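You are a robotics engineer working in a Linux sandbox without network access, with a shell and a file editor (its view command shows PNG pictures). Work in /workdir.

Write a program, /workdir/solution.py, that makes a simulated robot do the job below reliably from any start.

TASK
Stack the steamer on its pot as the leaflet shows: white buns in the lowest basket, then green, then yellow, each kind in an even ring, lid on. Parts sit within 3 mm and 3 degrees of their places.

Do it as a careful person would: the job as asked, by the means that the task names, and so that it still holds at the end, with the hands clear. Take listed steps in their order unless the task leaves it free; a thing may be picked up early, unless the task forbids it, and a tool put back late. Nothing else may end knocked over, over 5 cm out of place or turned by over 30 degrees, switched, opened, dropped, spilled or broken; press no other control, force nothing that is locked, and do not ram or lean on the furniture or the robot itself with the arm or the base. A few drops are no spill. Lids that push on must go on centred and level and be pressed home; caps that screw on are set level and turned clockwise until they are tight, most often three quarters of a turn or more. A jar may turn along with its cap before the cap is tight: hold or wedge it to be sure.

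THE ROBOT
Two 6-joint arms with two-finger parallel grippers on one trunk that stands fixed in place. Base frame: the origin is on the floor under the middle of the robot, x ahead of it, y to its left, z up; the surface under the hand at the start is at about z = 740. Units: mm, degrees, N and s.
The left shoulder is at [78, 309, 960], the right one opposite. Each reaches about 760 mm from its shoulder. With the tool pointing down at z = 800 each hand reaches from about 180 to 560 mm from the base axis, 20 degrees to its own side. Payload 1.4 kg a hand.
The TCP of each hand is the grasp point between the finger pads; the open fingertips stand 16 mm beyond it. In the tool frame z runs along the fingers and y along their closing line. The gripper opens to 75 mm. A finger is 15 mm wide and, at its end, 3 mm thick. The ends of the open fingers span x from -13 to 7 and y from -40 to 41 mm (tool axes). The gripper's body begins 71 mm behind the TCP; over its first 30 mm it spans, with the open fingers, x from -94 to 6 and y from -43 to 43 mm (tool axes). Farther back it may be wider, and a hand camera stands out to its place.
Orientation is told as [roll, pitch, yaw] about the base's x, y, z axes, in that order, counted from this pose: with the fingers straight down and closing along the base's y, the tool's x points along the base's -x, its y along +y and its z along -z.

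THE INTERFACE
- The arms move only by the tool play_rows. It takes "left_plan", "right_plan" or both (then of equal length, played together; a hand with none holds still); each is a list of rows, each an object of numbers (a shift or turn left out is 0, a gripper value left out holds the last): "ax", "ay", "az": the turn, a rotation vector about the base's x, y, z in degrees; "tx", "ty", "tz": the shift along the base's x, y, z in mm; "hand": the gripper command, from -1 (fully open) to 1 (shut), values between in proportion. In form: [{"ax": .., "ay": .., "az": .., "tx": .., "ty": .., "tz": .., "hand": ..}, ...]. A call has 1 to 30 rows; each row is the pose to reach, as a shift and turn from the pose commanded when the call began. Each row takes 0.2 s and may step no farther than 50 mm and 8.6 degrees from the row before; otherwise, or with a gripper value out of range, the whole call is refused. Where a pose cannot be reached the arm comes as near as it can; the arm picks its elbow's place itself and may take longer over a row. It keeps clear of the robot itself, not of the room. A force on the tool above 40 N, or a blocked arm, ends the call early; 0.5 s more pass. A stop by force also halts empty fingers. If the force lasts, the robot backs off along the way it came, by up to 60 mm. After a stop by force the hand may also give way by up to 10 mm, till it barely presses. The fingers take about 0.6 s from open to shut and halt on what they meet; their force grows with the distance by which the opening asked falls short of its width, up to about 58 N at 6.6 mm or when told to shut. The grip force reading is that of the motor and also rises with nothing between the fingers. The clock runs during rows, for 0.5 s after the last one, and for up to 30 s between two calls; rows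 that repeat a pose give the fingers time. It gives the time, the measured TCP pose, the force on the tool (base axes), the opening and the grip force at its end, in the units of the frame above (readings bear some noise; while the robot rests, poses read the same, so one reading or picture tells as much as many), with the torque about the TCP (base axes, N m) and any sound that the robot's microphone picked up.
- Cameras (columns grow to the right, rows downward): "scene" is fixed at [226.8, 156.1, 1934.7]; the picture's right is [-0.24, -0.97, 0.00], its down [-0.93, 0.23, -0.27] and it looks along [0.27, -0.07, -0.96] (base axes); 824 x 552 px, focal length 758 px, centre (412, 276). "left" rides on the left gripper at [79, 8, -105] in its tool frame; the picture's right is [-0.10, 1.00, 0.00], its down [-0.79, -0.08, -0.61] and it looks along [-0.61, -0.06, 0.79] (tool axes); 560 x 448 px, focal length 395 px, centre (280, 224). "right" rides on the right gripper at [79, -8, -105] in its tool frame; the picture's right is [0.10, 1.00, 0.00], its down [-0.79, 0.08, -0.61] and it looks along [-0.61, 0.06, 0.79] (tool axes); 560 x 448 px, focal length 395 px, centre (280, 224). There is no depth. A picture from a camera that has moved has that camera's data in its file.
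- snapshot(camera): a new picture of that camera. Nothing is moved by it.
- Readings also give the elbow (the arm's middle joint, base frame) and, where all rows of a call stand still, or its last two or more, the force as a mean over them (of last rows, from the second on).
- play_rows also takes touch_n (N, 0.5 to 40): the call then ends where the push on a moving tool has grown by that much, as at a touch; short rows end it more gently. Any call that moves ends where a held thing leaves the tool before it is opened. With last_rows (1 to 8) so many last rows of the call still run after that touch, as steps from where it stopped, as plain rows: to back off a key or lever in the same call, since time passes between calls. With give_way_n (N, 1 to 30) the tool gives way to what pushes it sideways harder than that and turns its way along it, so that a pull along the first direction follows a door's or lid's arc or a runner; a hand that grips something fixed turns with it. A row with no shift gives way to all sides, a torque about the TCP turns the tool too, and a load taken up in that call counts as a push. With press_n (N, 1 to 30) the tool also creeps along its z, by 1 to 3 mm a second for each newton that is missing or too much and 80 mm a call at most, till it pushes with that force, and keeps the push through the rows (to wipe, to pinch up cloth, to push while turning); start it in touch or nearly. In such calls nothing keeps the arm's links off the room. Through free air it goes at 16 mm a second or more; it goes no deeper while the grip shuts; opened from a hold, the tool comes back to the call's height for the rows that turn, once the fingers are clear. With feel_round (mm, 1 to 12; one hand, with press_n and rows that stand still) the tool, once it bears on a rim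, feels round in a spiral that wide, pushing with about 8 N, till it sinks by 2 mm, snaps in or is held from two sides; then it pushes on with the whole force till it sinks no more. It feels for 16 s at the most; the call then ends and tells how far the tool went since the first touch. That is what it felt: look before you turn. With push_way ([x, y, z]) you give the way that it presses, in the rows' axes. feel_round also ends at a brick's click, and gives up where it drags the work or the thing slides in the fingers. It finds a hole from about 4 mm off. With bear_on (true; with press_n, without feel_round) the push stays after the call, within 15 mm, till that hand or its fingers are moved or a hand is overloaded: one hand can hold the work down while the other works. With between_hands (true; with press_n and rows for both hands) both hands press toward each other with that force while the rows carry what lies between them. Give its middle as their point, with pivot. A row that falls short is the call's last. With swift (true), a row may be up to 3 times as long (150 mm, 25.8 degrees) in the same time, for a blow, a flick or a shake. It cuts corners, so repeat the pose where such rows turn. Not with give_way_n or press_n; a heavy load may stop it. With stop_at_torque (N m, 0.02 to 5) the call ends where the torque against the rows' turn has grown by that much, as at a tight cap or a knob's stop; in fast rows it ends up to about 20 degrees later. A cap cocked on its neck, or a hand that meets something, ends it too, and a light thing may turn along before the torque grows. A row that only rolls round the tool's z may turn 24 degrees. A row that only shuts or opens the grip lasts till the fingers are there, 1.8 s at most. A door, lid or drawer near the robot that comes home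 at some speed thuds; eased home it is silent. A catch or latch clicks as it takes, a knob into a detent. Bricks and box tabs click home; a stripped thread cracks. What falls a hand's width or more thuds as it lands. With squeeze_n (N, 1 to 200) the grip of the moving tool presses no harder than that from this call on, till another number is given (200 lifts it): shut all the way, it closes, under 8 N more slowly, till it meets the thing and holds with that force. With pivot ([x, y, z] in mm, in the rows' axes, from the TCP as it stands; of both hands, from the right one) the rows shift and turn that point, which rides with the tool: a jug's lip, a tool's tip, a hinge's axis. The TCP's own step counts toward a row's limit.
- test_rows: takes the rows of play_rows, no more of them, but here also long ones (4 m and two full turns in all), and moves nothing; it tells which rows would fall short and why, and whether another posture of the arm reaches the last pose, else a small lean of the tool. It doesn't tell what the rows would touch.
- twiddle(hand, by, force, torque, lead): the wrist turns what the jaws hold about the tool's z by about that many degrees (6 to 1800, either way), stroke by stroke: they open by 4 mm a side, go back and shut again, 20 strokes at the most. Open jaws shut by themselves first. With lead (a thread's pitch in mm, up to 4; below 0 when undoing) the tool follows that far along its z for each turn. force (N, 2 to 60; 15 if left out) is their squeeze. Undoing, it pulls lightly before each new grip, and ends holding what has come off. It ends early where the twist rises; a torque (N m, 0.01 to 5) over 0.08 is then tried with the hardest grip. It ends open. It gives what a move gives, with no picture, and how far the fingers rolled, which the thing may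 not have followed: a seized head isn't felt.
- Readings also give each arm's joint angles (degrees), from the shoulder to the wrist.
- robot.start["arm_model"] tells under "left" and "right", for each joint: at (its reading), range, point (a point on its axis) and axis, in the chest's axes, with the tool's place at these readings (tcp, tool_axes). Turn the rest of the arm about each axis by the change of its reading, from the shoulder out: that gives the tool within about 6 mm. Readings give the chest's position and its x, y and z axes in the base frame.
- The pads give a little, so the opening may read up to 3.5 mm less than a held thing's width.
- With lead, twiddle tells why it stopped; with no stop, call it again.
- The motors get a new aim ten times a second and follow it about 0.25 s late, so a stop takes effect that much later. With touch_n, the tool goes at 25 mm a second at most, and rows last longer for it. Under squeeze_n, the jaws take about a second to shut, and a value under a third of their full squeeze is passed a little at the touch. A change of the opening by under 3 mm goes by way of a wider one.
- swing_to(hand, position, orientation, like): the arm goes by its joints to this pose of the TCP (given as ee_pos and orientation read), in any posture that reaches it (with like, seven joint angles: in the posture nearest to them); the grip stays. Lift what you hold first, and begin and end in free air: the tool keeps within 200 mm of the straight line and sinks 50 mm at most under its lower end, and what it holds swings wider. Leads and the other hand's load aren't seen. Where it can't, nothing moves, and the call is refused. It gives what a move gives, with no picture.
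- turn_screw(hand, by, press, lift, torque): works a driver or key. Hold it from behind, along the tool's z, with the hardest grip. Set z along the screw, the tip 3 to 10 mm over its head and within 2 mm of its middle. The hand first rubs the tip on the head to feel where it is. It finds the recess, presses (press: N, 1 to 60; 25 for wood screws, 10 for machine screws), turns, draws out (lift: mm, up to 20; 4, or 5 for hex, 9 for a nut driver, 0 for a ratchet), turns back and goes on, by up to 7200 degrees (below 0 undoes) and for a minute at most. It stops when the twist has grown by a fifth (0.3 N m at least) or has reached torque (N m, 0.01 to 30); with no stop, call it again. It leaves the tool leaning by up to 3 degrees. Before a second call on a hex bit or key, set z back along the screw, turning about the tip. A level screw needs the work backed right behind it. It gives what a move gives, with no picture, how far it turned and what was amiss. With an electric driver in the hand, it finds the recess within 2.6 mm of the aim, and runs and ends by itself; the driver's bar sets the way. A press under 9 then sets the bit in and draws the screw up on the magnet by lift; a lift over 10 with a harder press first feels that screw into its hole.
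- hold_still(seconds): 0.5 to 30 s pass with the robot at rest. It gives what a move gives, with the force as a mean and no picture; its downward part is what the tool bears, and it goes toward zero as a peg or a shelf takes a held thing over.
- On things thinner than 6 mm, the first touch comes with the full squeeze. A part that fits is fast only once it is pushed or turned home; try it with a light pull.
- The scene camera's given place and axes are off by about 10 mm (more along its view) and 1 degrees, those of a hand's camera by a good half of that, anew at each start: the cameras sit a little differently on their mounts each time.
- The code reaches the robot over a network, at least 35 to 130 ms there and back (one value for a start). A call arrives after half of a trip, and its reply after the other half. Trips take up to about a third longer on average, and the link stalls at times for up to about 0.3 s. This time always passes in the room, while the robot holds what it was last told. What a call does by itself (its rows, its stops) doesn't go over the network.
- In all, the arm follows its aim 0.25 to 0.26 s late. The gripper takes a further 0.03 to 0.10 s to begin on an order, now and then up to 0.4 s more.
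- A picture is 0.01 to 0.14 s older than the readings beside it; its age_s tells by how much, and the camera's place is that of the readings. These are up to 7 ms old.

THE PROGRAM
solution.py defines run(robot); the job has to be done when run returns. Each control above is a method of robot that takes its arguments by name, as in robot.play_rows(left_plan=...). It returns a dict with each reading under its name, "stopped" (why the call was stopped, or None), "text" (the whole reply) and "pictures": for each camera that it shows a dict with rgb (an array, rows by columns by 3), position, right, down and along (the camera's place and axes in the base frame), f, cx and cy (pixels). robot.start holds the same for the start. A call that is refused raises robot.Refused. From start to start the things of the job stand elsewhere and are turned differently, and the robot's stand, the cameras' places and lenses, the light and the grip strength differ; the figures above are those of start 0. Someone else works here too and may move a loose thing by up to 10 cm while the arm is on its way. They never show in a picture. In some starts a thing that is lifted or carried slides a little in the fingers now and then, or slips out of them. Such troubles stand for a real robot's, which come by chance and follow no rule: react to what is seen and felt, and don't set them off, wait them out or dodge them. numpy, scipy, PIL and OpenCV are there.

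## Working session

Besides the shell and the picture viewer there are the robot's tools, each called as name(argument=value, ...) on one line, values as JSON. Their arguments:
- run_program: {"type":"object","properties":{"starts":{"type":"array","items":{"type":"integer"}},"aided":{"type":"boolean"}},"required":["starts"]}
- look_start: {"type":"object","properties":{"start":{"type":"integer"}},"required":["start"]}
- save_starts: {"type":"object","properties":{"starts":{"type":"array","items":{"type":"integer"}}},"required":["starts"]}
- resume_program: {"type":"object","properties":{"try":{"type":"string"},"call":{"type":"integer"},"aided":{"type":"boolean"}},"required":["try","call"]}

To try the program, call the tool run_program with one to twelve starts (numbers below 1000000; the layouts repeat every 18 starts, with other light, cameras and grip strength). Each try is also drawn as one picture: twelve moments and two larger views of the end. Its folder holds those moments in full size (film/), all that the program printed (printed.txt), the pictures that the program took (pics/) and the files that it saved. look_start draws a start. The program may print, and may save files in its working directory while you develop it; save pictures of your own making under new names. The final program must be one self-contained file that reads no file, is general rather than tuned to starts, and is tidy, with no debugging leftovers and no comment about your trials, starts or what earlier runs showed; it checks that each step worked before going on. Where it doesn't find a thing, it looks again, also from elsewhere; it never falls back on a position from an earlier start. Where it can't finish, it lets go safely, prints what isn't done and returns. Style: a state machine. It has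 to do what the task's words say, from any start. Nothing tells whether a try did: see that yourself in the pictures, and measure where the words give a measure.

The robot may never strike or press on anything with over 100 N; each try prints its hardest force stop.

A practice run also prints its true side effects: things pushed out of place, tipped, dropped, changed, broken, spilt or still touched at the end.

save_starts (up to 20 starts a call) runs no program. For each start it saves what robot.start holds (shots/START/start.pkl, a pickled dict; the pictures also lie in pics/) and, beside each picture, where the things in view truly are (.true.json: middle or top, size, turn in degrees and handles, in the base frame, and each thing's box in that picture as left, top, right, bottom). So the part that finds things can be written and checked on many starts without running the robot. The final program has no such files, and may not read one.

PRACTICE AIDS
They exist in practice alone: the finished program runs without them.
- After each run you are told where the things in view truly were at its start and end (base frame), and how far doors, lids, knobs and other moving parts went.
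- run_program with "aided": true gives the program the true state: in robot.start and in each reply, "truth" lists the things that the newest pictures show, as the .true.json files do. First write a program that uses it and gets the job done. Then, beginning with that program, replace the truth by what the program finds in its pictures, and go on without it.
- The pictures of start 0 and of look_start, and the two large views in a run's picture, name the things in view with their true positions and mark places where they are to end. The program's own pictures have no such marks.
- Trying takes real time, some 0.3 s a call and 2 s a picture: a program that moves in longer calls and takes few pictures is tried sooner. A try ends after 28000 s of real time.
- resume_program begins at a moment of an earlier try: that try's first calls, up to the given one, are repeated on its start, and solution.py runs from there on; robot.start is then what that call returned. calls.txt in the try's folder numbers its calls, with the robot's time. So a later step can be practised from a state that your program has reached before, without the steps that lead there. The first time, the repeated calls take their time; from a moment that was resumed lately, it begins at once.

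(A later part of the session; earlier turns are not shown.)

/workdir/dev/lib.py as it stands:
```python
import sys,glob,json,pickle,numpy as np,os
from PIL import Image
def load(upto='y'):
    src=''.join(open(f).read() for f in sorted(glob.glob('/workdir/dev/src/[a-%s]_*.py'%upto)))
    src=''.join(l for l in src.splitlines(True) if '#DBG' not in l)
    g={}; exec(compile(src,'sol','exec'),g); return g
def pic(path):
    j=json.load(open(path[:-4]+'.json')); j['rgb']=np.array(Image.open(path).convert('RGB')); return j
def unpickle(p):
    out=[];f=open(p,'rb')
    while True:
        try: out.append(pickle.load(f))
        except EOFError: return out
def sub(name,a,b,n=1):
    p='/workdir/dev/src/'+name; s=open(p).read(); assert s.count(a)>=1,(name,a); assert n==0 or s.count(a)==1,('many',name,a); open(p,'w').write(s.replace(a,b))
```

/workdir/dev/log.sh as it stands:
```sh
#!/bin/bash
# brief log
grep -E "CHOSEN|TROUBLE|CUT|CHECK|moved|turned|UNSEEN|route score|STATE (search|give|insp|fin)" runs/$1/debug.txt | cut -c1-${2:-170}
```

```bash
cd /workdir; dev/log.sh 012_start7 200; grep SOUND runs/012_start7/debug.txt | head; echo; grep -v slide runs/012_start8/debug.txt | cut -c1-200 | head -90
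```

```text
[28 52 14]    moved basket [622.7 384.  797.7] [630.  395.7 790.6]
[28 52 14] CHOSEN left basket [456.6 384.8 797.1] tool (-12 20 0) goal [551.7 181.4 862. ] 2.13342444975982
[59 87 16] CHECK basket True [1.2 1.5 0.7] from pot [1.2 1.5] -0.0 [0. 0. 1.]
[59 87 16] TROUBLE the part does not sit true on the stack 
[60 88 16] CHOSEN left basket [552.5 181.2 862.7] tool (-6 20 0) goal [551.3 179.7 862. ] 1.9743267935108075
[94 125 19] CHECK basket True [-0.   0.2  1.2] from pot [-0.   0.2] -0.1 [0. 0. 1.]
[94 125 20] CHOSEN left white [387.9 187.8 753.4] tool (-6 10 -0) goal [520.1 201.1 833.1] None
[116 156 22] CHECK white [[0.1, -0.0, -0.2]]
[116 156 23] CHOSEN left white [ 485.  -120.8  757.1] tool (-162 -10 7) goal [521.4 156.4 832.5] None
[140 194 25] CHECK white [[0.3, 0.3, -0.2], [1.4, 1.3, 0.2]]
[140 194 26] CHOSEN left white [ 564.3 -159.3  757.4] tool (-42 48 -0) goal [562.3 215.9 832.6] None
[165 229 27] CHECK white [[-0.4, 0.4, 0.1], [0.3, 0.5, -0.3], [1.4, 1.4, 0.0]]
[165 229 28] CHOSEN left white [637.4  31.3 757.5] tool (6 45 0) goal [564.1 143.4 832.8] None
[190 263 29] CHECK white [[1.3, 1.2, 0.3], [-0.0, -0.1, 0.0], [-0.4, 1.2, 0.2], [-0.6, -0.1, 0.3]]
[191 271 31] CHOSEN right white [ 576.5 -267.1  753.2] tool (6 15 -0) goal [436.  32. 757.] None
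[214 302 33] CHOSEN left white [436.   31.8 757. ] tool (-36 40 0) goal [589.6 180.2 832.5] None
[237 335 35] CHECK white [[-0.6, 0.3, 0.6], [1.3, 1.5, 0.6], [0.2, 0.4, 0.4], [-0.3, 1.5, 0.7], [0.9, 1.6, 0.2]]
[237 335 35] CHOSEN left basket [458.  548.4 797.9] tool (36 20 0) goal [551.4 178.8 909.2] 1.7793052692773497
[267 377 38] CHECK basket True [ 0.1 -0.4  0.6] from pot [ 0.1 -0.4] -0.3 [0. 0. 1.]
[267 377 40] CHOSEN left green [ 408.1 -101.7  756.6] tool (-36 10 0) goal [519.8 200.1 879.9] None
[288 410 42] CHECK green [[-0.1, -1.5, -0.3]]
[289 419 46] CHOSEN right green [ 373.6 -253.9  752.8] tool (60 10 0) goal [420.  32. 757.] None
[307 448 48] CHOSEN left green [420.2  32.5 757.1] tool (-36 5 -7) goal [521.3 155.2 879.6] None
[317 466 49]    moved basket [551.5 178.4 909.5] [555.2 179.  911. ]
[328 477 50] CUT left None t: 476.9
[330 479 50] CUT left None t: 479.3
[330 479 50] TROUBLE the arm was stopped on its way 
[331 480 50] CUT left None t: 480.1
[331 480 50] STATE search
[333 482 50] CUT left None t: 481.9
[333 482 50] TROUBLE the arm was stopped on its way 
[334 483 50] CUT left None t: 482.7
[334 483 50] STATE search
[337 487 54] CHOSEN left green [525.3 156.6 879.6] tool (18 15 -7) goal [522.8 154.9 879.8] None
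[342 499 55] CUT left None t: 499.1
[362 520 56] CHECK green [[1.0, -0.3, -0.2], [-0.7, -0.0, 0.2]]
[362 520 57] CHOSEN left green [ 453.8 -286.7  752.8] tool (-66 53 -0) goal [562.7 215.3 879.7] None
[386 558 59] CHECK green [[1.5, 0.1, 0.0], [-0.7, -0.0, 0.1], [0.9, -0.2, -0.4]]
[387 565 62] CHOSEN right green [ 636.8 -153.   756.8] tool (18 35 -0) goal [436.  32. 757.] None
[406 594 64] CHOSEN left green [435.7  32.  757. ] tool (-42 45 0) goal [564.9 142.9 879.9] None
[425 623 67] CHECK green [[-0.6, -0.0, 0.2], [0.4, -0.7, -0.1], [-0.4, -1.5, 0.1], [1.4, -0.5, 0.1]]
[426 632 70] CHOSEN right green [ 700.8 -153.7  752.6] tool (12 45 0) goal [436.  32. 757.] None
[449 665 72] CHOSEN left green [435.9  32.2 757. ] tool (-42 45 0) goal [589.9 180.1 879.7] None
[475 700 75] CHECK green [[1.5, -0.0, 0.2], [-0.6, -0.2, 0.2], [-1.1, 0.1, 0.1], [-0.2, -0.9, 0.3], [0.7, -0.3, -0.1]]
[475 700 75] CHOSEN left basket [621.  382.3 798. ] tool (49 20 -2) goal [551.6 178.7 956.7] 2.298333648751901
[512 744 77] CHECK basket True [-1.2 -0.4  0.1] from pot [-1.2 -0.4] -0.1 [0. 0. 1.]
[512 744 78] CHOSEN left yellow [ 346.1 -148.2  752.7] tool (-6 20 0) goal [516.2 177.1 926.8] None
[535 779 80] CHECK yellow [[-0.7, -0.8, 0.2]]
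[535 779 80] CHOSEN left yellow [652.7 -27.9 756.9] tool (0 50 0) goal [550.1 213.9 926.6] None
[557 814 83] CHECK yellow [[-0.8, -0.7, 0.2], [-0.3, -0.9, 0.4]]
[557 814 84] CHOSEN left yellow [404.3 -48.9 757.1] tool (-12 45 0) goal [553.1 144.5 926.7] None
[583 852 87] CHECK yellow [[-0.8, -0.7, 0.3], [-0.4, -1.1, 0.4], [-0.2, 1.0, 0.3]]
[583 852 87] CHOSEN left yellow [343.4 -61.8 752.9] tool (-6 30 -0) goal [586.5 180.3 926.6] None
[610 891 90] CHECK yellow [[-0.6, 1.1, 0.3], [-0.8, -0.9, 0.4], [-0.4, -1.0, 0.6], [0.5, 0.8, 0.3]]
[610 891 91] CHOSEN left lid [621.1 548.2 768. ] tool (90 -0 -35) goal [551.9 179.1 973.6] 2.325054863859621
[640 932 95]    moved lid [551.8 179.4 975.9] [555.8 178.8 978.1]
[640 932 96] CHECK lid True [ 3.9 -0.2  4.5] from pot [ 3.4 -0.3] -1.4 [-0.102  0.03   0.994]
[640 932 96] TROUBLE the part does not sit in the rim 
[641 933 96] CHOSEN left lid [555.7 178.9 978. ] tool (-89 2 36) goal [551.9 179.1 973.6] 2.313776514041533
[684 979 99] TROUBLE the part does not sink into the rim 
[698 1000 105] CHOSEN left lid [485.  417.  768.1] tool (-3 -0 30) goal [551.9 179.  973.6] 2.305707366945706
[727 1032 109] CHECK lid True [-0.5 -0.8 -0. ] from pot [-0.9 -0.8] -0.1 [0. 0. 1.]
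[727 1032 109] STATE finish

[0 0 1] STATE survey
[4 8 3]  look left [255. 379. 999.] (22 -4 1) jump [-1.3 -0.4  0. ] [ 0.7  0.8 -0.1] pbbb
[6 12 4]  look left [399. 434. 988.] (21 20 1) jump [-0.1 -0.8  1.6] [ 0.5 -0.1 -1. ] bl
[8 16 5]  look left [ 331.  183. 1000.] (-25 8 2) jump [-0.6  0.3  0.9] [ 0.4 -0.2 -0.1] pwwwgggy
[10 18 5]  look left [406. 148. 988.] (-25 25 2) jump [ 0.1 -0.3  0.2] [-0.  -0.1 -0.1] gwy
[12 22 7]  look left [241. 172. 998.] (-37 -4 2) jump [ 0.3  0.1 -0.1] [0.1 0.1 0.4] pggywwgwgyy
[15 28 8]  look right [ 242. -174. 1003.] (34 -4 -1) jump [ 0.6 -4.8 -0.4] [-1.2 -0.5 -1.5] wygyywwwgggwy
[17 32 9]  look right [ 401. -150.  988.] (22 26 -0) jump [-2.4  4.3  2.5] [ 0.8  0.1 -0.2] ygwy
[19 35 10]  look right [ 331. -181.  998.] (22 9 -1) jump [-0.9  0.1 -0.2] [-0.2  0.1  0.2] pwgwwgyg
[21 39 11]  look right [ 401. -431.  995.] (-24 21 -0) jump [0. 0. 0.] [0. 0. 0.] 
[23 42 12]  look right [ 253. -375. 1003.] (-24 -4 -1) jump [-1.4  0.1 -0.1] [-0.   0.3  0. ] w
[23 42 13]   thing pot [395.2 233.5 815.1] 0.6
[23 42 13]   thing basket [291.7 449.9 797.8] 2.0
[23 42 13]   thing basket [457.9 455.5 797.6] 51.9
[23 42 13]   thing basket [285.9 616.  797.9] 27.0
[23 42 13]   thing lid [452.7 621.4 768.1] 1.5
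[23 42 13]   thing white [318.    2.5 757.6] 0.0
[23 42 13]   thing white [469.7 -88.7 757.1] 0.0
[23 42 13]   thing white [ 372.8 -149.8  757. ] 0.0
[23 42 13]   thing green [325.9 110.1 757.1] 0.0
[23 42 13]   thing green [341.8 -50.6 756.9] 0.0
[23 42 13]   thing green [548.4  47.2 752.7] 0.0
[23 42 13]   thing yellow [552.8 -22.5 753. ] 0.0
[23 42 13]   thing green [202.   97.9 752.8] 0.0
[23 42 13]   thing white [179.  -67.2 753.1] 0.0
[23 42 13]   thing green [204.9 168.1 752.9] 0.0
[23 42 13]   thing yellow [227.4 224.9 753.2] 0.0
[23 42 13]   thing yellow [ 242.6 -146.   756.7] 0.0
[23 42 13]   thing white [ 313.2 -186.5  753. ] 0.0
[23 42 13]   thing yellow [270.8 -72.7 756.9] 0.0
[23 42 13]   thing yellow [550.8 -22.6 753. ] 0.0
[23 42 13]   trays [([372.0, -20.0, 746.0], 0), ([352.0, 515.0, 746.0], 2)]
[23 42 13]   errors left [-0.4, -0.4, -0.4, 1.6, -1.3, 0.9, 0.0, 0.0, 0.0, 0.0, -0.0, -0.0, 0.1, 0.2, 0.4, 0.7, 0.0, -0.7, 5.5, -0.0, -2.3, -0.0, 0.1, 0.0] [  88.7    7.6 -113. ] 1.0
[23 42 13]   errors right [0.5, -1.4, -0.1, 1.6, 1.2, 2.0, 0.0, 0.0, 0.0, 0.0, 0.0, -0.0, 0.0, 0.2, 0.5, 0.7, -0.3, -0.4, 6.1, 0.3, -3.4, -0.3, 0.2, 0.2] [  75.9   -6.  -108.3] 0.984375
[23 42 13] STATE choose
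[23 42 13] STATE measure_pot
[26 48 13]  look left [340. 235. 928.] (-10 6 0) jump [ 0.1  0.3 -0.1] [ 0.   0.1 -0.1] pgw
[28 50 14]  look left [327. 236. 923.] (-10 13 0) jump [-0.3 -0.   0. ] [-0.  0.  0.] pwg
[30 52 15]  look left [353. 232. 925.] (-10 -1 0) jump [-0.2 -0.5  0.1] [-0.1 -0.  -0. ] pg
[32 55 15]  look left [313. 257. 915.] (-0 20 -12) jump [-0.2  0.1 -0.4] [ 0.1  0.  -0.1] pbggwy
[32 55 15] TROUBLE the pot and its handles do not show 
[32 55 15] STATE recover
[33 56 15] STATE choose
[33 56 15] STATE search
[36 60 17]  look left [270. 278. 946.] (60 -14 -12) jump [-0.3 -0.  -0.2] [0.1 0.1 0. ] bbp
[36 60 17] STATE choose
[36 60 17] STATE measure_pot
[38 64 17]  look left [329. 247. 925.] (41 6 -12) jump [0.  1.  0.2] [ 0.2 -0.   0.2] pbb
[40 66 18]  look left [318. 242. 920.] (30 13 -12) jump [ 0.1 -0.3  0.1] [-0.1 -0.  -0. ] pbg
[42 69 19]  look left [353. 234. 924.] (30 -1 -0) jump [ 0.2  0.1 -0. ] [ 0. -0. -0.] pbb
[44 72 20]  look left [308. 234. 919.] (30 20 -12) jump [0.1 0.  0.2] [-0.1 -0.   0. ] pbg
[44 72 20] TROUBLE the pot and its handles do not show 
[44 72 20] STATE recover
[45 73 20] STATE choose
[45 73 20] STATE search
[48 77 21]  look left [264. 272. 947.] (69 -14 -12) jump [-0.1  0.1 -0.2] [0.1 0.1 0. ] bp
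[48 77 21] STATE choose
[48 77 21] STATE measure_pot
[50 80 21]  look left [328. 240. 924.] (50 6 -12) jump [ 0.   0.7 -0. ] [ 0.1 -0.   0.1] pb
[52 83 22]  look left [319. 235. 922.] (40 13 -12) jump [-0.1 -0.1 -0.1] [-0.1  0.   0. ] pbb
[54 86 23]  look left [330. 252. 922.] (79 -8 -12) jump [-0.3 -0.1 -0.1] [ 0.1  0.  -0.3] pbby
[56 89 24]  look left [314. 213. 919.] (60 20 -12) jump [ 0.4 -0.   0.2] [ 0.1 -0.1 -0. ] pbb
[56 89 24] TROUBLE the pot and its handles do not show 
[56 89 24] STATE recover
[57 91 24] STATE choose
[57 91 24] STATE search
[60 94 25]  look left [258. 226. 948.] (80 -15 -12) jump [-0.2  0.1 -0.1] [ 0.1  0.1 -0.1] bpgy
[60 94 25] STATE choose
[60 94 25] STATE measure_pot
[62 98 26]  look left [348. 223. 927.] (70 6 -0) jump [0.3 0.3 0.1] [ 0.1 -0.1  0. ] pbb
[64 100 27]  look left [344. 209. 922.] (70 13 -0) jump [ 0.1 -0.  -0. ] [ 0. -0. -0.] pbb
[66 102 28]  look left [353. 234. 927.] (80 -1 -0) jump [-0.2 -0.2 -0.1] [ 0.1  0.  -0.1] pbby
[68 106 29]  look left [332. 201. 918.] (61 20 0) jump [-0.3  0.1 -0.1] [0.  0.  0.2] pbbb
[68 106 29] TROUBLE the pot and its handles do not show 
[68 106 29] STATE recover
[69 107 29] STATE choose
[69 107 29] STATE search
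[72 110 30]    surprise basket [294.9 449.7 797.7] [-0.3 -2.8 -0.7] 31 [-0.026  0.041  0.999]
[72 110 30]    moved basket [294.9 449.7 797.7] [294.6 446.9 797. ]
[72 110 30]  look left [335. 194. 953.] (79 -8 -0) jump [ 0.   0.3 -0.2] [ 0.1 -0.  -0. ] bbpyg
[72 110 31] STATE choose
[72 110 31] STATE measure_pot
[74 114 31]  look left [349. 222. 928.] (80 6 -0) jump [ 0.1  0.4 -0.1] [0.1 0.  0.1] bpb
[76 116 32]  look left [344. 210. 925.] (70 13 -0) jump [0.1 0.  0.1] [-0.  -0.   0.1] pbb
[78 119 34]  look left [352. 234. 925.] (80 -1 -0) jump [ 0.1 -0.3 -0. ] [ 0.  -0.  -0.2] pbby
[80 123 35]  look left [333. 201. 919.] (60 20 0) jump [-0.3  0.3 -0. ] [0.  0.  0.2] pbb
[80 123 35] TROUBLE the pot and its handles do not show 
[80 123 35] STATE recover
[81 124 35] STATE choose
[81 124 35] STATE search
```

View /workdir/runs/012_start7/film.png

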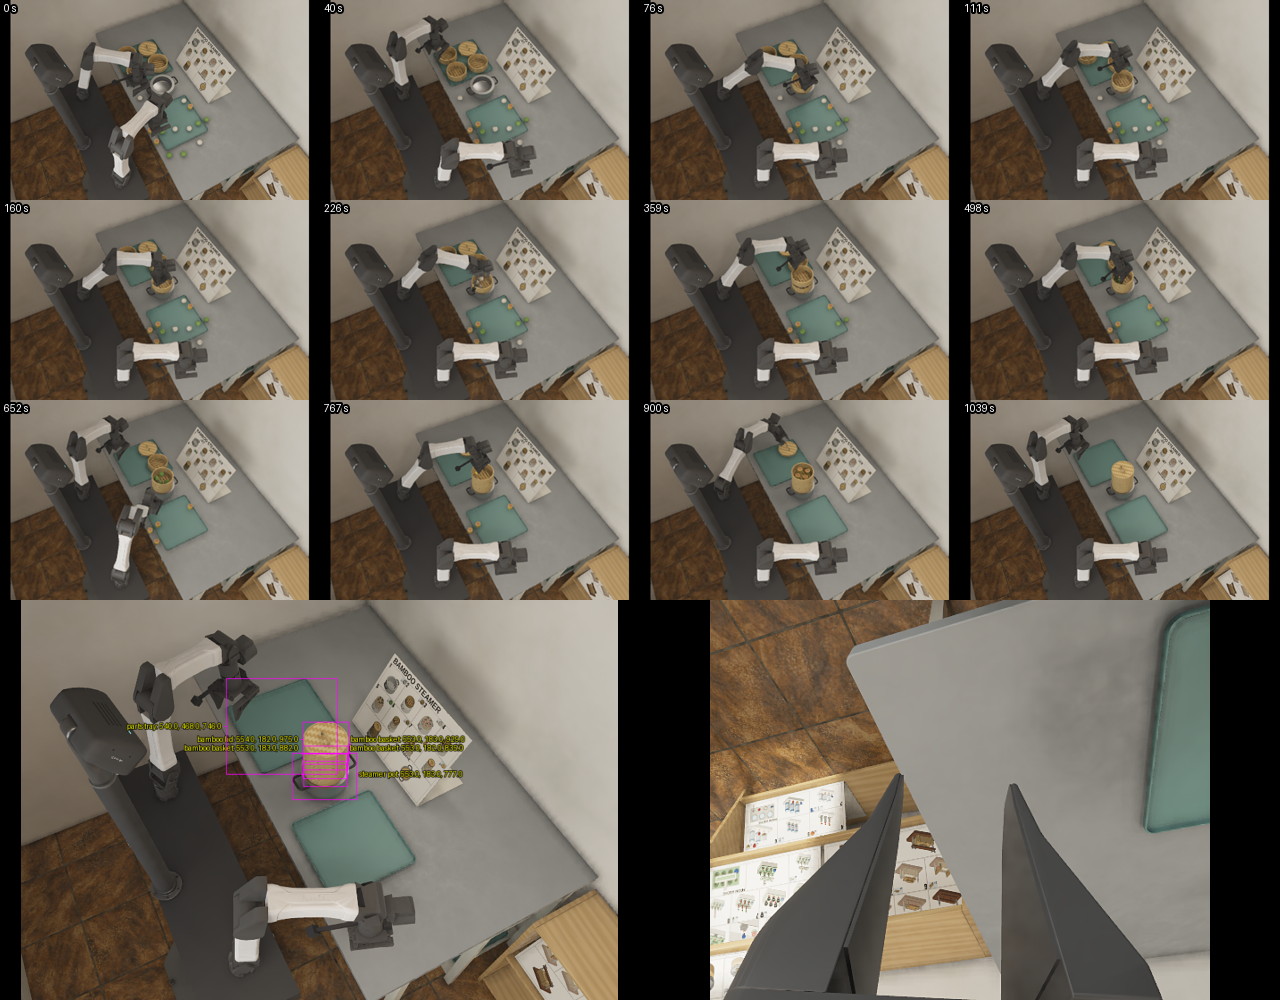

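```bash
cd /workdir; awk '/^\[307 /,/^\[346 /' runs/012_start7/debug.txt | grep -v "^left_\|^right_" | cut -c1-210; python3 - <<'E'
import sys; sys.path.insert(0,'dev')
from lib import *
C=unpickle('runs/012_start7/calls.pkl')
for i in (328,330,331,342): print(i,C[i][0],len(C[i][1].get('left_plan',[])),C[i][2]['text'][-600:],'\n')
E
```

```text
[307 448 48] CHOSEN left green [420.2  32.5 757.1] tool (-36 5 -7) goal [521.3 155.2 879.6] None
[307 448 48] STATE take
[310 455 49]  look left [419.  36. 806.] (-36 5 -7) jump [ 0.5  0.2 -0.4] [ 0.1 -0.1  0.1] ygy
[311 457 49]   slide [  0.7  -1.  -19. ] [ 0.1 -0.  -0. ] err [3.3 0.3 3.5] lag [-2.2 -2.3 -3.5]
[312 458 49]   slide [ -3.5  -0.4 -15.7] [ 0.4  0.5 -0.1] err [-0.3 -0.2  0.4] lag [-1.9 -2.2 -3.9]
[313 459 49]   slide [ 0.3  0.1 -8.4] [ 0.  -0.1  0.1] err [-0.5 -0.8 -0.2] lag [-1.3 -1.4 -3.7]
[313 459 49]   before grip [419.4  34.2 766.4] (-36 5 -7) w 50.8 0.0 F [6.4, -5.1, -1.6] lag [-1.3 -1.4 -3.7]
[314 461 49]   gripped [419.1  34.6 764.2] (-36 5 -7) w 31.9 13.6 F [1.9, -1.4, 0.5] lag [-1.  -1.8 -1.4] ('held', [419.7, 33.2, 757.2])
[315 462 49]   slide [ 0.3  0.2 40.1] [ 0. -0.  0.] err [-1.3  0.5 -6.5] lag [ 0.4 -2.2  5.3]
[315 462 49] STATE carry
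[315 462 49]   set-down yaw 33.0 clear 2.2 tool (12 5 -7)
[317 466 49]   hold green [-0.8  0.   7.1] fit [-0.5 -0.6  6.6] 0.72 0.64
[317 466 49]    surprise basket [551.5 178.4 909.5] [3.6 0.7 1.5] 39 [ 0.007 -0.003  1.   ]
[317 466 49]    moved basket [551.5 178.4 909.5] [555.2 179.  911. ]
[317 466 50]  look left [531. 153. 932.] (12 6 -8) jump [-0.9 -0.8 -0.9] [-0.1  0.2 -0.2] by
[317 466 50]    truth ('b', [553.0, 182.0, 909.0, -88.0], [1.5, -3.8, 0.7], -0.5)
[317 466 50] STATE set_down
[318 468 50]   slide [ -8.6   3.1 -18.9] [0.5 1.9 0.6] err [-11.8   2.2   6.6] lag [-0.7 -0.9 -0.4]
[319 469 50]   slide [ 12.   -2.3 -24.5] [-0.5 -2.2 -0.1] err [-2.9 -1.  -4.1] lag [2.3 0.2 3.9]
[320 469 50]   slide [ 3.   1.  -3.7] [-0.1 -0.6  0.1] err [1.7 1.  3.5] lag [ 0.6 -0.9  0.3]
[321 470 50]   slide [-1.3 -0.8 -2.7] [ 0.2  0.2 -0. ] err [-0.4  1.2 -2.1] lag [ 1.4 -1.9  3.4]
[322 471 50]   slide [ 0.3 -1.   1.6] [ 0.1 -0.2 -0.1] err [ 0.4 -0.4  1.2] lag [ 0.9 -1.1  1.6]
[323 472 50]   slide [-0.3  0.3 -0.9] [-0.   0.1  0.1] err [1.4 1.5 2.4] lag [-0.4 -2.8 -0.6]
[324 473 50]   slide [-1.1 -1.2 -1.9] [-0.   0.3 -0.1] err [ 0.  -0.5 -1.9] lag [-0.1 -1.9  1.9]
[325 474 50]   slide [-0.   0.4  1.4] [-0.1  0.   0.1] err [-1.3 -0.4 -1.7] lag [ 1.2 -1.6  3.3]
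[325 474 50]   set down [521.3 155.8 885.8] (12 4 -7) w 31.9 14.4 F [-11.4, 2.5, -3.1] lag [ 1.2 -1.6  3.3] [-1.3 -0.4 -1.8] ('held', [522.8, 154.6, 878.9])
[325 474 50] STATE release
[326 474 50]   released [521.6 156.5 886.1] (12 5 -7) w 40.0 0.1 F [0.5, -0.2, -0.5] lag [ 0.8 -2.4  3. ] ('held', [523.2, 155.4, 879.2])
[327 476 50]   slide [-0.4 -0.7 11.7] [-0.   0.1 -0.1] err [0.9 0.3 2.9] lag [-0.1 -2.7 -0.1]
[328 477 50] CUT left None t: 476.9
rig 38.30977498478753
[328 477 50]   slide [-1.4 -0.  45.8] [ 0.1  0.5 -0.1] err [36.  -8.7  6.1] lag [0. 0. 0.]
[328 477 50] STATE check_buns
[330 479 50] CUT left None t: 479.3
lef 52.67008361520083
[330 479 50] TROUBLE the arm was stopped on its way 
[330 479 50] STATE recover
[331 480 50] CUT left None t: 480.1
left 11.24312850477228
[331 480 50]   slide [-0.2  0.1 14.9] [-0. -0.  0.] err [  0.4  -0.4 -11.4] lag [0. 0. 0.]
[331 480 50] STATE choose
[331 480 50] STATE search
[333 482 50] CUT left None t: 481.9
le 49.084613446476155
[333 482 50] TROUBLE the arm was stopped on its way 
[333 482 50] STATE recover
[334 483 50] CUT left None t: 482.7
l 8.991707899344874
[334 483 50]   slide [-0.6  0.2 14.7] [-0. -0.  0.] err [ 3.1 -1.9 -8.6] lag [0. 0. 0.]
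[334 483 50] STATE choose
[334 483 50] STATE search
[337 487 53]  look left [ 510.  204. 1011.] (79 -20 -10) jump [ 0.4 -0.7  1. ] [-0.3 -0.2  0.1] bbgg
[337 487 53]    truth ('b', [553.0, 182.0, 909.0, -88.0], [-0.0, -3.7, 0.8], -0.1) ('g', [525.0, 160.0, 879.0, -110.0], [0.3, -3.4, 0.6]) ('g', [521.0, 203.0, 879.0, 136.0], [-0.6, -3.7, 0.8])
[337 487 53] STATE choose
[337 487 54] CHOSEN left green [525.3 156.6 879.6] tool (18 15 -7) goal [522.8 154.9 879.8] None
[337 487 54] STATE take
[340 496 54]  look left [505. 163. 946.] (18 11 -5) jump [0.9 0.3 1. ] [ 0.1 -0.3 -0. ] bygg
[340 496 54]    truth ('b', [553.0, 182.0, 909.0, -88.0], [-0.4, -3.8, 0.6], -0.2) ('g', [521.0, 203.0, 879.0, 136.0], [-0.9, -3.8, 0.8]) ('g', [525.0, 160.0, 879.0, -110.0], [-0.0, -3.4, 0.4])
[341 498 54]   slide [ 17.3  -6.2 -29.3] [-0.4 -4.3 -0.5] err [-3.5  1.4 -5.2] lag [22.5 -6.4  3.9]
[342 499 55] CUT left None t: 499.1
righ 25.516553935003408
[342 499 55]   slide [  3.4  -1.4 -13. ] [-0.6 -1.1  0. ] err [-1.5  0.2 -1.7] lag [0. 0. 0.]
[343 500 55]   slide [ 1.4 -0.2 -6.2] [-0.2 -0.3 -0. ] err [ 2.7 -0.4  4.4] lag [-2.8  0.4 -4.6]
[344 501 55]   slide [-2.1  0.3 -3.5] [ 0.   0.6 -0. ] err [ 0.9 -0.5  0.4] lag [-2.9  0.8 -4. ]
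[344 501 55]   before grip [522.9 156.5 889.8] (18 15 -7) w 42.2 0.1 F [9.1, -2.6, 0.8] lag [-2.9  0.8 -4. ]
[345 502 55]   gripped [521.7 156.1 888.1] (18 15 -7) w 31.8 9.8 F [1.7, 0.0, 1.1] lag [-1.7  1.2 -2.3] ('held', [525.1, 156.1, 879.5])
[346 503 55]   slide [ 0.4  0.1 53. ] [0. 0. 0.] err [-0.7  0.3 -1.8] lag [-1.   0.9 -0.4]
328 play_rows 4 eft_gripper_width: 40.0
left_gripper_force: 0.0
left_joint angles: [13.7, 58.2, 0.0, 23.1, 78.6, 86.0, 23.9]
left_elbow: [296.2, 239.7, 1099.0]
right_ee_pos: [320.7, -405.2, 998.6]
right_orientation: [-0.2, -4.8, -21.9]
right_wrist_force: [1.0, 0.5, -0.6]
right_moment: [-0.03, -0.03, 0.01]
right_gripper_width: 39.9
right_gripper_force: 0.1
right_joint angles: [-21.9, 7.2, 0.0, 92.0, 75.9, 90.2, 0.0]
right_elbow: [108.4, -319.9, 1223.4]
left joints allow a turn about the tool's z of: [0.0, -90.0]
chest position: [-0.1, -0.3, 960.1]
chest axes: [[1.0, 0.0, 0.0], [0.0, 1.0, 0.0], [0.0, 0.0, 1.0]] 

330 play_rows 14 t hand out of reach, approached as far as the arm can: row 3 (row 3: joint 4 at its end (1 is at the shoulder); short by 21.0 mm and 0.0 degrees)
right_ee_pos: [320.7, -405.3, 998.6]
right_orientation: [-0.2, -4.8, -21.9]
right_wrist_force: [0.3, 0.2, -0.2]
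right_moment: [0.02, 0.0, 0.03]
right_gripper_width: 39.9
right_gripper_force: 0.0
right_joint angles: [-21.9, 7.2, 0.0, 92.0, 75.9, 90.2, 0.0]
right_elbow: [108.4, -319.9, 1223.4]
left joints allow a turn about the tool's z of: [10.0, -90.0]
chest position: [-0.1, -0.3, 960.1]
chest axes: [[1.0, 0.0, 0.0], [0.0, 1.0, 0.0], [0.0, 0.0, 1.0]] 

331 play_rows 1 d out of reach, approached as far as the arm can: row 1 (row 1: joint 4 at its end (1 is at the shoulder); short by 12.0 mm and 0.0 degrees)
right_ee_pos: [320.7, -405.2, 998.6]
right_orientation: [-0.2, -4.8, -21.9]
right_wrist_force: [-0.3, -0.4, -0.2]
right_moment: [-0.01, -0.01, 0.01]
right_gripper_width: 39.9
right_gripper_force: 0.2
right_joint angles: [-21.9, 7.2, 0.0, 92.0, 75.9, 90.2, 0.0]
right_elbow: [108.4, -319.9, 1223.4]
left joints allow a turn about the tool's z of: [10.0, -90.0]
chest position: [-0.1, -0.3, 960.1]
chest axes: [[1.0, 0.0, 0.0], [0.0, 1.0, 0.0], [0.0, 0.0, 1.0]] 

342 play_rows 1 t_gripper_width: 42.2
left_gripper_force: 0.0
left_joint angles: [15.4, 40.0, 0.0, 69.2, 51.8, 92.5, 30.2]
left_elbow: [245.4, 252.5, 1159.3]
right_ee_pos: [320.7, -405.2, 998.7]
right_orientation: [-0.2, -4.9, -21.9]
right_wrist_force: [-0.1, -0.1, -0.2]
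right_moment: [0.0, 0.01, -0.04]
right_gripper_width: 39.9
right_gripper_force: 0.1
right_joint angles: [-21.9, 7.2, 0.0, 92.0, 75.9, 90.2, 0.0]
right_elbow: [108.4, -319.9, 1223.4]
left joints allow a turn about the tool's z of: [150.0, -90.0]
chest position: [-0.1, -0.3, 960.1]
chest axes: [[1.0, 0.0, 0.0], [0.0, 1.0, 0.0], [0.0, 0.0, 1.0]] 
```

```bash
cd /workdir; cat dev/seatlog.py; python3 dev/seatlog.py 012_start7 610 730 "bamboo lid" | cut -c1-230
```

```text
import sys,re; sys.path.insert(0,'/workdir/dev')
from lib import *
F='runs/'+sys.argv[1]; C=unpickle(F+'/calls.pkl'); a,b=int(sys.argv[2]),int(sys.argv[3]); name=sys.argv[4] if len(sys.argv)>4 else 'bamboo basket'
L={}
for l in open(F+'/debug.txt'):
    m=re.match(r'\[(\d+) \d+ \d+\] (.*)',l)
    if m and 'STATE' not in l and 'truth' not in l: L.setdefault(int(m[1]),[]).append(re.sub(r'\s+',' ',m[2]))
for i in range(a,b+1):
    T=[t for t in C[i][2].get('truth',[]) if t['name']==name and t['centre'][2]>815]
    t=max(T,key=lambda t:t['centre'][2]) if T else None
    print(i,t and (t['centre'],t['yaw'],t['tilt']),' | '.join(L.get(i,[]))[:210])
610 None  look left [ 531. 179. 1045.] (100 -7 -13) jump [ 0.7 -0.2 0.1] [-0. -0.2 -0. ] byyyy | CHECK yellow [[-0.6, 1.1, 0.3], [-0.8, -0.9, 0.4], [-0.4, -1.0, 0.6], [0.5, 0.8, 0.3]] | CHOSEN left lid [621.1 548.2 768.
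611 None 
612 None 
613 None  look left [618. 549. 843.] (91 1 -35) jump [-0.6 1.5 0.1] [0.2 0. 0.1] l
614 None  slide [ -0.8 -3.3 -24.6] [-0.9 0.2 -0.6] err [-0.7 0.2 7.1] lag [-1.2 -1.6 -8.5]
615 None  slide [ 0.6 -0. -22.2] [-0.5 0.4 -0.2] err [-0.8 -1.9 -2.6] lag [-0.4 0.2 -5.8]
616 None  slide [ 0.8 1.9 -5.2] [ 0.3 -0.3 0.1] err [-0.1 0.3 -0.5] lag [-0.3 -0. -5.2] |  before grip [617.2 545.8 794.8] (90 -0 -35) w 29.9 0.1 F [7.0, 4.5, -1.8] lag [-0.3 -0. -5.2]
617 None  gripped [618.3 544.5 792.4] (90 -0 -35) w 7.6 40.8 F [3.7, 3.6, 0.0] lag [-1.4 1.3 -2.9] ('held', [620.7, 548.0, 767.5])
618 None  slide [ 0.1 -0.2 26. ] [-0. 0. 0.] err [ -5.4 -3.4 -14.2] lag [ 4. 4.4 11.8]
619 None  hold lid [-3.6 12.3 21.7] fit [-2.7 12.3 21.7] tilt [-0.2 0. -0. ] 0.92 0.6 |  hold yaw -2.5 |  set-down yaw 2.31264319485833 clear 36.0 tool (94 -0 -35) |  peep [-113. -41. 0.] 0.5416666666666666
620 None 
621 None  hold lid [-2.7 12.3 21.7] fit [-3.7 13. 26.4] tilt [-0.1 2.3 -1.5] 0.68 0.61 |  hold yaw 1.4 |  look left [ 437. 136. 1023.] (94 1 -34) jump [ 0.2 -0.1 0.4] [-0.1 -0.1 0. ] b |  set-down yaw 2.3091676512430683
622 None 
623 None  hold lid [-3.7 13. 26.4] fit [-3.3 12.4 25.4] tilt [-0.5 0.6 -0.4] 0.65 0.61 |  hold yaw -0.5 |  look left [ 547. 175. 1027.] (93 1 -32) jump [0. 0. 0.] [0. 0. 0.] 
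624 None  slide [ 4.6 -0.2 -10.6] [0.8 6. 0.2] err [-0. -1.3 0.3] lag [2.1 1.6 1. ]
625 None  slide [ 0. 1. -0.3] [0.2 0.4 0. ] err [ 1. -0.5 0.6] lag [1.1 1.8 0.5]
626 None  slide [-0.7 0.4 -0.5] [0.1 0. 0.1] err [1. 0.1 0.8] lag [ 0.4 1.5 -0.2]
627 None  slide [-0.7 -0.1 -0.6] [0.1 0. 0.1] err [ 0.3 0.5 -0.2] lag [0.3 1. 0.3] |  above seat [ 551.6 175.4 1017.7] (93 2 -26) w 7.5 40.1 F [5.5, -2.9, 2.9] lag [0.3 1. 0.3] ('held', [551.2, 179.9, 989.6])
628 None  slide [-0.4 -0.6 -8.7] [-0. -0.1 0.1] err [-1. -0.8 -3.7] lag [1.3 1.9 4.1]
629 None  slide [ 5.1 -0.2 3.9] [-0.1 -0.9 -0.1] err [-2. -0.8 1.3] lag [3.3 2.7 2.8]
630 None  slide [-0.8 1.5 -4.2] [-0.7 -2.9 0.1] err [2.6 0.5 0.1] lag [0.7 2.2 2.6]
631 None  slide [-5.4 0.2 -4.8] [-0.7 -2.6 0. ] err [2. 0.4 3.9] lag [-1.3 1.8 -1.5] |  pressed [ 552. 175.6 1004.1] (94 0 -32) w 7.3 39.1 F [7.0, -1.8, 3.1] lag [-1.3 1.8 -1.5] [2.7 0.2 2.4] ('held', [555.0, 179.3, 976
632 None  slide [-2.6 -0.2 -0.6] [ 0.1 0.9 -0.2] err [ 0. -1.3 0.4] lag [-1.3 3.2 -2. ]
633 None  slide [ 0. 1. -0.4] [0.1 0.2 0.1] err [ 0.7 0.7 -0. ] lag [-2. 2.1 -1.9]
634 None  slide [-0.5 -0.5 -0. ] [ 0.1 0.1 -0.1] err [-0. 0.3 0.3] lag [-1.8 2. -2.2] |  seated [ 549.4 175.7 1004. ] (93 0 -31) w 7.2 38.9 F [-1.5, 0.3, -0.7] lag [-1.8 2. -2.2] [-0.2 0.2 0.3] ('held', [551.8, 179.4, 9
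635 None  released [ 549.7 176. 1004.2] (93 0 -31) w 29.6 0.0 F [1.6, -0.7, -0.2] lag [-2.1 1.7 -2.4] ('held', [552.1, 179.6, 976.1])
636 None  slide [-0.2 -0.3 11.8] [0.1 0.1 0. ] err [-1. 0.4 -1.4] lag [-1.1 1.3 -1. ]
637 None  slide [ 1. -0.3 23.4] [ 0. -0.1 -0. ] err [-1.6 -0.2 4.3] lag [ 0.5 1.5 -5.3]
638 None 
639 None 
640 None  surprise lid [551.8 179.4 975.9] [ 4. -0.5 2.2] 52 [-0.102 0.03 0.994] |  moved lid [551.8 179.4 975.9] [555.8 178.8 978.1] |  look left [ 540. 192. 1044.] (100 -7 -13) jump [-0. 0. -0.] [0. 0. 0.] l | CHECK l
641 None  slide [-0. 0. 15.] [-0. -0. 0.] err [ 7.6 -1.8 -0.1] lag [-10.2 2.2 -6.3] | CHOSEN left lid [555.7 178.9 978. ] tool (-89 2 36) goal [551.9 179.1 973.6] 2.313776514041533
642 None 
643 None 
644 None 
645 None  look left [ 550. 182. 1056.] (-89 2 35) jump [0.1 0.1 0.4] [ 0. -0.1 -0. ] l
646 None  slide [ -0.8 -0.2 -28.1] [ 0.6 -0.4 0.4] err [ 2.1 -0.3 -4.5] lag [-2.7 0.5 0.5]
647 None  slide [ -2.2 0.3 -10.4] [-0.2 -0.5 -0.2] err [-0.4 -0.6 0.4] lag [-2.2 1. 0.1]
648 None  slide [ 0.4 0.6 -8.5] [-0.2 0.2 0.2] err [-0.1 0.1 -0.3] lag [-2.1 1. 0.4] |  before grip [ 549.3 182. 1004.1] (-89 2 36) w 29.9 0.1 F [2.4, -1.0, 1.7] lag [-2.1 1. 0.4]
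649 None  gripped [ 549.7 181.4 1005.1] (-89 2 36) w 7.9 39.6 F [-0.1, 1.1, -0.1] lag [-2.5 1.6 -0.7] ('held', [556.3, 178.7, 977.9])
650 None  slide [ 0.1 0.1 26. ] [ 0. -0. 0.] err [-2.7 2.3 -3.2] lag [ 0.2 -0.7 2.6]
651 None  hold lid [ -1.9 -10.9 25.8] fit [ -2.7 -10.3 24.4] tilt [ 1.4 -0.2 -0.1] 0.66 0.61 |  hold yaw -1.0 |  set-down yaw 2.312233471455554 clear 37.6 tool (-87 -1 30) |  peep [-99. 36. 0.] 0.5416666666666666
652 None 
653 None  hold lid [ -2.7 -10.3 24.4] fit [ -5.5 -10.4 24.9] tilt [-2.1 -0.5 -0.3] 0.91 0.65 |  hold yaw -0.3 |  look left [ 449. 217. 1024.] (-88 -1 29) jump [0.2 1. 0.4] [ 0.1 -0.1 0.2] b |  set-down yaw 2.30570736694
654 None 
655 None  hold lid [ -5.5 -10.4 24.9] fit [ -5.5 -10.4 24.9] tilt [-0.1 -0. -0. ] 0.92 0.64 |  hold yaw 0.0 |  look left [ 546. 183. 1026.] (-87 1 29) jump [0. 0. 0.] [0. 0. 0.] 
656 None  slide [ 3.7 1.6 -10.1] [1.8 4.8 0.4] err [ 1.2 -0.2 0.9] lag [ 0.4 2.2 -0.8]
657 None  slide [-0.9 0.2 -0.8] [ 0.3 0.5 -0. ] err [0.8 0.2 1.1] lag [-0.1 1.8 -1.6]
658 None  slide [-0.6 -0.2 -0.8] [0.1 0. 0.1] err [ 0.5 -0.2 0.6] lag [-0.4 2.1 -2. ] |  above seat [ 550.6 184. 1017.5] (-87 -1 24) w 7.9 40.0 F [0.8, -0.3, 0.2] lag [-0.4 2.1 -2. ] ('held', [551.4, 179.1, 990.3])
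659 None  slide [-0.6 0.2 -9.6] [-0.1 -0.1 0.1] err [ 0.4 0.1 -3.4] lag [-0.8 2. 1.6]
660 None  slide [ 3.7 -1.1 3.6] [-0.3 -0.6 0.1] err [-2.3 0.4 -0. ] lag [1.5 1.6 1.6]
661 None  slide [-0.4 0.2 -3. ] [-0.8 -2.9 -0.2] err [-1.5 -0.6 0.9] lag [2.9 2.2 0.9]
662 None  slide [-1.3 1.2 -5.5] [-0.7 -3.4 -0. ] err [0.9 0.6 5.3] lag [ 2. 1.5 -4.5]
663 None  slide [-0.9 -0.7 -5.4] [ 0.2 0.4 -0.2] err [ 1.1 -0.9 4.1] lag [ 1. 2.4 -8.8] |  pressed [ 550. 183.5 1002.9] (-87 1 30) w 7.4 39.4 F [2.6, -0.9, 5.0] lag [ 1. 2.4 -8.8] [ 1.7 -1.1 2.6] ('held', [554.0, 177.9,
664 None  slide [-0.9 1. 10.2] [0.1 0.8 0.2] err [-0.1 1. -9. ] lag [1.1 1.4 0.3]
665 None  slide [ 1.5 -1.3 11.4] [ 1.3 5.5 -0. ] err [ 1.4 -1.2 1.6] lag [-0.2 2.6 -1.3]
666 None  slide [-1. 0.9 -1.2] [-0.1 0.1 -0. ] err [ 0.1 -0.1 -3.4] lag [0.1 2.5 2.6]
667 None  slide [-0. 0.1 2.6] [-0.2 -0.4 -0. ] err [ 0.3 0.8 -1.6] lag [-0.2 1.6 3.3]
668 None  slide [-0.3 -0.6 1.2] [ 0.1 -0.2 -0.1] err [ 0.2 0.9 -1.4] lag [-0.4 0.8 4.3] |  above seat [ 550.2 185.1 1015.5] (-87 -1 24) w 7.6 39.6 F [-1.4, -0.3, -1.8] lag [-0.4 0.8 4.3] ('held', [551.0, 180.2, 988.4])
669 None  slide [-0.3 -1. -7.6] [ 0.1 -0.3 -0.1] err [-1.6 -0.4 1. ] lag [1.2 1.2 3.3]
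670 None  slide [ 6.8 -0.9 -0.9] [0.1 0. 0.4] err [ 0.1 -0.2 4.6] lag [ 1.1 1.3 -1.5]
671 None  slide [-2.7 0.8 -7.9] [-0.4 -2.1 0.1] err [ 3.6 -1.5 2.7] lag [-2.4 2.8 -4.3]
672 None  slide [-6.3 2.1 -7.6] [-0.6 -2.6 -0. ] err [ 2.1 -1.3 5.9] lag [ -4.5 4.1 -10.5]
673 None  slide [-2.1 1.3 -6.2] [ 0.6 1.4 -0.1] err [2.4 0.1 5.2] lag [ -6.8 3.9 -16. ] |  pressed [ 552.6 184.3 1004. ] (-87 1 31) w 7.6 38.7 F [0.8, 0.4, 3.2] lag [ -6.8 3.9 -16. ] [ 4.3 -0.3 3.7] ('held', [556.7, 178
674 None  slide [-2.3 -0.1 9. ] [ 0.5 1.1 -0.1] err [-0.1 -0.3 -8.8] lag [-6.7 4.3 -7.1]
675 None  slide [ 0.2 0.4 11.2] [ 1.4 5.3 -0.1] err [-6.5 3.7 -6.2] lag [-0.3 0.5 -0.3]
676 None  slide [ 4.8 -2.8 5.1] [-0.9 -1.8 0.1] err [-3. -0.7 -3.1] lag [1.1 2.2 1.4]
677 None  slide [2.2 0.6 2.6] [-0.4 -0.9 0.3] err [-0.5 0.1 -4.2] lag [0.8 2. 4.9]
678 None  slide [ 0.3 -0. 3.2] [-0.2 -0.4 -0. ] err [ 0. 0.4 -1.2] lag [0.7 1.6 5. ] |  above seat [ 550. 184.6 1015.7] (-87 -1 24) w 7.6 39.0 F [-1.6, 1.6, -2.9] lag [0.7 1.6 5. ] ('held', [550.9, 179.7, 988.6])
679 None  slide [-0.1 -0.4 -7.8] [-0.1 -0.1 -0. ] err [-0.4 0.3 0.8] lag [1.1 1.3 4.2]
680 None  slide [ 7. -2. -0.7] [-0.1 -0.1 -0. ] err [0.1 0.1 6.9] lag [ 1. 1.1 -2.9]
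681 None  slide [ -2.8 0.5 -10.2] [-0.1 -1.9 0. ] err [ 2. -1.1 2.2] lag [-1. 2.2 -5.2]
682 None  slide [-4.7 1.7 -7.1] [-0.5 -2.4 -0. ] err [ 2.1 -0.1 6. ] lag [ -3.1 2.3 -11.4]
683 None  slide [-2.1 0.1 -6.2] [0.5 0.5 0. ] err [ 1.2 -0.9 4.7] lag [ -4.2 3.2 -16.3] |  pressed [ 552.6 182.9 1003.5] (-87 1 31) w 7.5 38.9 F [-1.5, 1.3, 1.7] lag [ -4.2 3.2 -16.3] [ 4.4 -1.7 3.2] ('held', [556.7, 17
684 None  slide [-1. 1. 9.5] [0.5 1.1 0. ] err [-0.8 -0.2 -8.9] lag [-3.3 3.4 -7.3] | TROUBLE the part does not sink into the rim 
685 None  slide [ 0.1 0.1 15. ] [ 0. -0. 0.] err [-3.7 1.7 -7.8] lag [0.3 1.8 0.9] |  set-down yaw 87.0 clear 58.1 tool (-2 1 30) |  set-down yaw 87.0 clear 58.1 tool (-2 1 30)
686 None 
687 None  hold lid [ -5.5 -10.4 24.9] fit [-5.5 -8.6 27. ] tilt [-0.1 -3.1 -1.7] 0.59 0.64 |  hold yaw -0.6 |  look left [480. 410. 824.] (-2 1 29) jump [0. 0. 0.] [0. 0. 0.] 
688 None  slide [ -1.6 2. -14.1] [-2.7 0.5 0.9] err [-1.1 0.4 -0.5] lag [-0.4 1.5 -2.8]
689 None  slide [ 1.1 -0.3 -4.5] [-0.4 -0.1 0. ] err [0.6 0.1 0.8] lag [-1. 1.4 -3.6]
690 None  slide [-0.7 -0.1 -8.8] [ 0.3 0.1 -0. ] err [ 1.8 -0.3 1.4] lag [-2.8 1.7 -5.1]
691 None  slide [-1.3 0.2 -1.1] [-0. 0.2 0. ] err [1.8 0. 1.3] lag [-4.2 1.6 -6.1]
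692 None  slide [-1.3 -0. -1. ] [-0. 0.2 0. ] err [1.3 0.8 1.5] lag [-5. 0.8 -7.3]
693 None  slide [-1. -0.6 -1.2] [-0. 0.2 -0.1] err [ 1.3 -0.7 0.8] lag [-6. 1.8 -7.8]
694 None  slide [-1. 0.6 -0.6] [-0.1 0.4 0. ] err [ 1.1 -1.2 0.6] lag [-6.7 2.9 -8.2]
695 None  slide [-0.8 1. -0.5] [-0.1 0.3 0.2] err [0.9 0.9 1.1] lag [-7.4 1.6 -9.2] |  set down [478.8 412.9 798. ] (-1 1 26) w 7.5 38.7 F [4.3, -0.2, 0.7] lag [-7.4 1.6 -9.2] [1. 1. 1.1] ('held', [485.0, 417.0, 770.1])
696 None  released [478.8 412.1 797.8] (-1 1 26) w 29.5 0.0 F [2.2, -0.6, 0.5] lag [-7.4 2.4 -9. ] ('held', [485.0, 416.1, 769.9])
697 None  slide [ 0. 0.8 12.2] [ 0.1 -0.1 0.2] err [ -7.3 -0.8 -10.4] lag [0.1 3.2 1.8]
698 None  slide [ 7.5 0.7 32.8] [ 0.1 -1.7 -0.1] err [-0.6 1.2 -0.2] lag [0.7 1.9 2. ] | CHOSEN left lid [485. 417. 768.1] tool (-3 -0 30) goal [551.9 179. 973.6] 2.305707366945706
699 None 
700 None 
701 None  look left [483. 414. 846.] (-3 1 29) jump [-0.3 0.1 0.4] [ 0.1 -0.1 0.1] l
702 None  slide [ 1.1 -1.4 -27.9] [ 0.6 0.8 -0. ] err [-0.8 -0.9 0.9] lag [-0.2 0.5 -5.2]
703 None  slide [ 0.7 0.9 -15.9] [0.1 0. 0.1] err [2.4 0. 1.2] lag [-2.7 0.5 -6.6]
704 None  slide [-2.5 -0. -9.3] [0. 0.3 0.1] err [-0.5 0.2 -0.9] lag [-2.2 0.3 -5.7] |  before grip [483.7 413. 794.6] (-3 -0 30) w 29.5 0.2 F [1.1, 0.0, 1.1] lag [-2.2 0.3 -5.7]
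705 None  gripped [482.7 413.8 793.4] (-3 -1 30) w 7.4 45.2 F [-2.0, -0.7, 0.5] lag [-1.1 -0.5 -4.4] ('held', [486.9, 415.9, 767.8])
706 None  slide [ 0.1 -0. 26. ] [-0. 0. -0.] err [-3.4 0.6 -7.8] lag [ 2.4 -1.3 3.5]
707 None  hold lid [ -4.4 -10.9 23.2] fit [ -4.3 -10.6 23.6] tilt [0.1 0.1 0. ] 0.95 0.63 |  hold yaw -0.0 |  set-down yaw 2.4086589961112215 clear 37.0 tool (-88 -1 30) |  peep [-99. 36. 0.] 0.5416666666666666
708 None 
709 None  hold lid [ -4.3 -10.6 23.6] fit [ -4.3 -10.6 23.5] tilt [ 0. -0.1 -0.1] 0.94 0.63 |  hold yaw 0.1 |  look left [ 449. 221. 1024.] (-87 -1 29) jump [0.3 0.6 0.5] [ 0.1 -0.1 0.1] b |  set-down yaw 2.407266452282
710 None 
711 None  hold lid [ -4.3 -10.6 23.5] fit [ -4.3 -10.6 23.5] tilt [-0.1 0. 0. ] 0.92 0.63 |  hold yaw -0.0 |  look left [ 548. 183. 1026.] (-88 -0 29) jump [0. 0. 0.] [0. 0. 0.] 
712 None  slide [ 2.4 -0.4 -11.2] [2.1 4.8 0.2] err [ 0.2 -0.1 -0.2] lag [ 0.2 0.2 -0.6] |  above seat [ 550.6 182.4 1015.5] (-88 -2 25) w 7.4 45.7 F [-5.0, 3.3, -3.6] lag [ 0.2 0.2 -0.6] ('held', [551.0, 179.1, 989.6])
713 None  slide [-0.2 0. -8.9] [0.2 0.2 0.2] err [ 1.2 -1.1 -1.4] lag [-0.9 1.4 0.8]
714 None  slide [2.9 0.1 1.5] [-0.1 -0. 0. ] err [-2. 1.2 1.9] lag [ 1.1 0.2 -1.1]
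715 None  slide [-0.6 -0.6 -5. ] [-0.9 -2.8 -0. ] err [-0.8 -0.6 -1.3] lag [1.9 0.8 0.3]
716 None  slide [-1.9 1.3 -3.3] [-1. -3.6 0.1] err [ 0.4 -0.6 3.4] lag [ 1.5 1.4 -3.2] |  pressed [ 549.8 182.1 1001.2] (-88 -1 31) w 7.4 45.2 F [9.3, -4.0, 4.9] lag [ 1.5 1.4 -3.2] [ 1.1 -0.7 1.9] ('held', [553.0, 178.
717 None  slide [-1.1 0.7 -0. ] [0.1 0.6 0.2] err [ 0.8 0.5 -1.7] lag [ 0.8 0.8 -1.5]
718 None  slide [-0.6 -0.4 1.3] [ 0.1 0.1 -0.2] err [ 0.8 0.7 -1.4] lag [ 0.2 0.2 -0.6]
719 None  slide [-0.6 -0.6 1. ] [ 0.1 0.2 -0.2] err [-0.6 0.6 -1.6] lag [ 0.9 -0.3 0.8]
720 None  slide [ 0.4 -0.5 1.3] [-0. -0.3 -0.1] err [-0.6 -0.4 -0.2] lag [1.4 0.3 0.6]
721 None  slide [0.4 0.3 0.2] [-0. -0.2 -0. ] err [ 0.6 0.1 -0.9] lag [0.7 0.2 1.5] |  seated [ 549.3 182.9 1000.4] (-88 -1 30) w 7.4 45.4 F [4.0, -2.1, 1.3] lag [0.7 0.2 1.5] [ 0.6 -0. -0.9] ('held', [552.3, 179.1, 974
722 None  released [ 550.4 182.2 1003.2] (-88 -1 31) w 30.4 0.1 F [-1.5, 0.8, 0.2] lag [-0.4 0.9 -1.4] ('held', [553.5, 178.3, 977.5])
723 None  slide [-1. 0.8 9.1] [0.1 0.2 0. ] err [ 0.1 -0.2 -3.1] lag [-0.5 1.1 1.7]
724 None  slide [ 0. 0.4 25.1] [-0. 0.2 0. ] err [0. 1.7 5.3] lag [-0.5 -0.7 -3.7]
725 None 
726 None 
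727 None  look left [ 524. 170. 1034.] (-120 -14 11) jump [0.1 0. 0.1] [-0. -0. 0.] l | CHECK lid True [-0.5 -0.8 -0. ] from pot [-0.9 -0.8] -0.1 [0. 0. 1.]
728 None Traceback (most recent call last):
  File "/workdir/dev/seatlog.py", line 9, in <module>
    T=[t for t in C[i][2].get('truth',[]) if t['name']==name and t['centre'][2]>815]
                  ~^^^
IndexError: list index out of range
```

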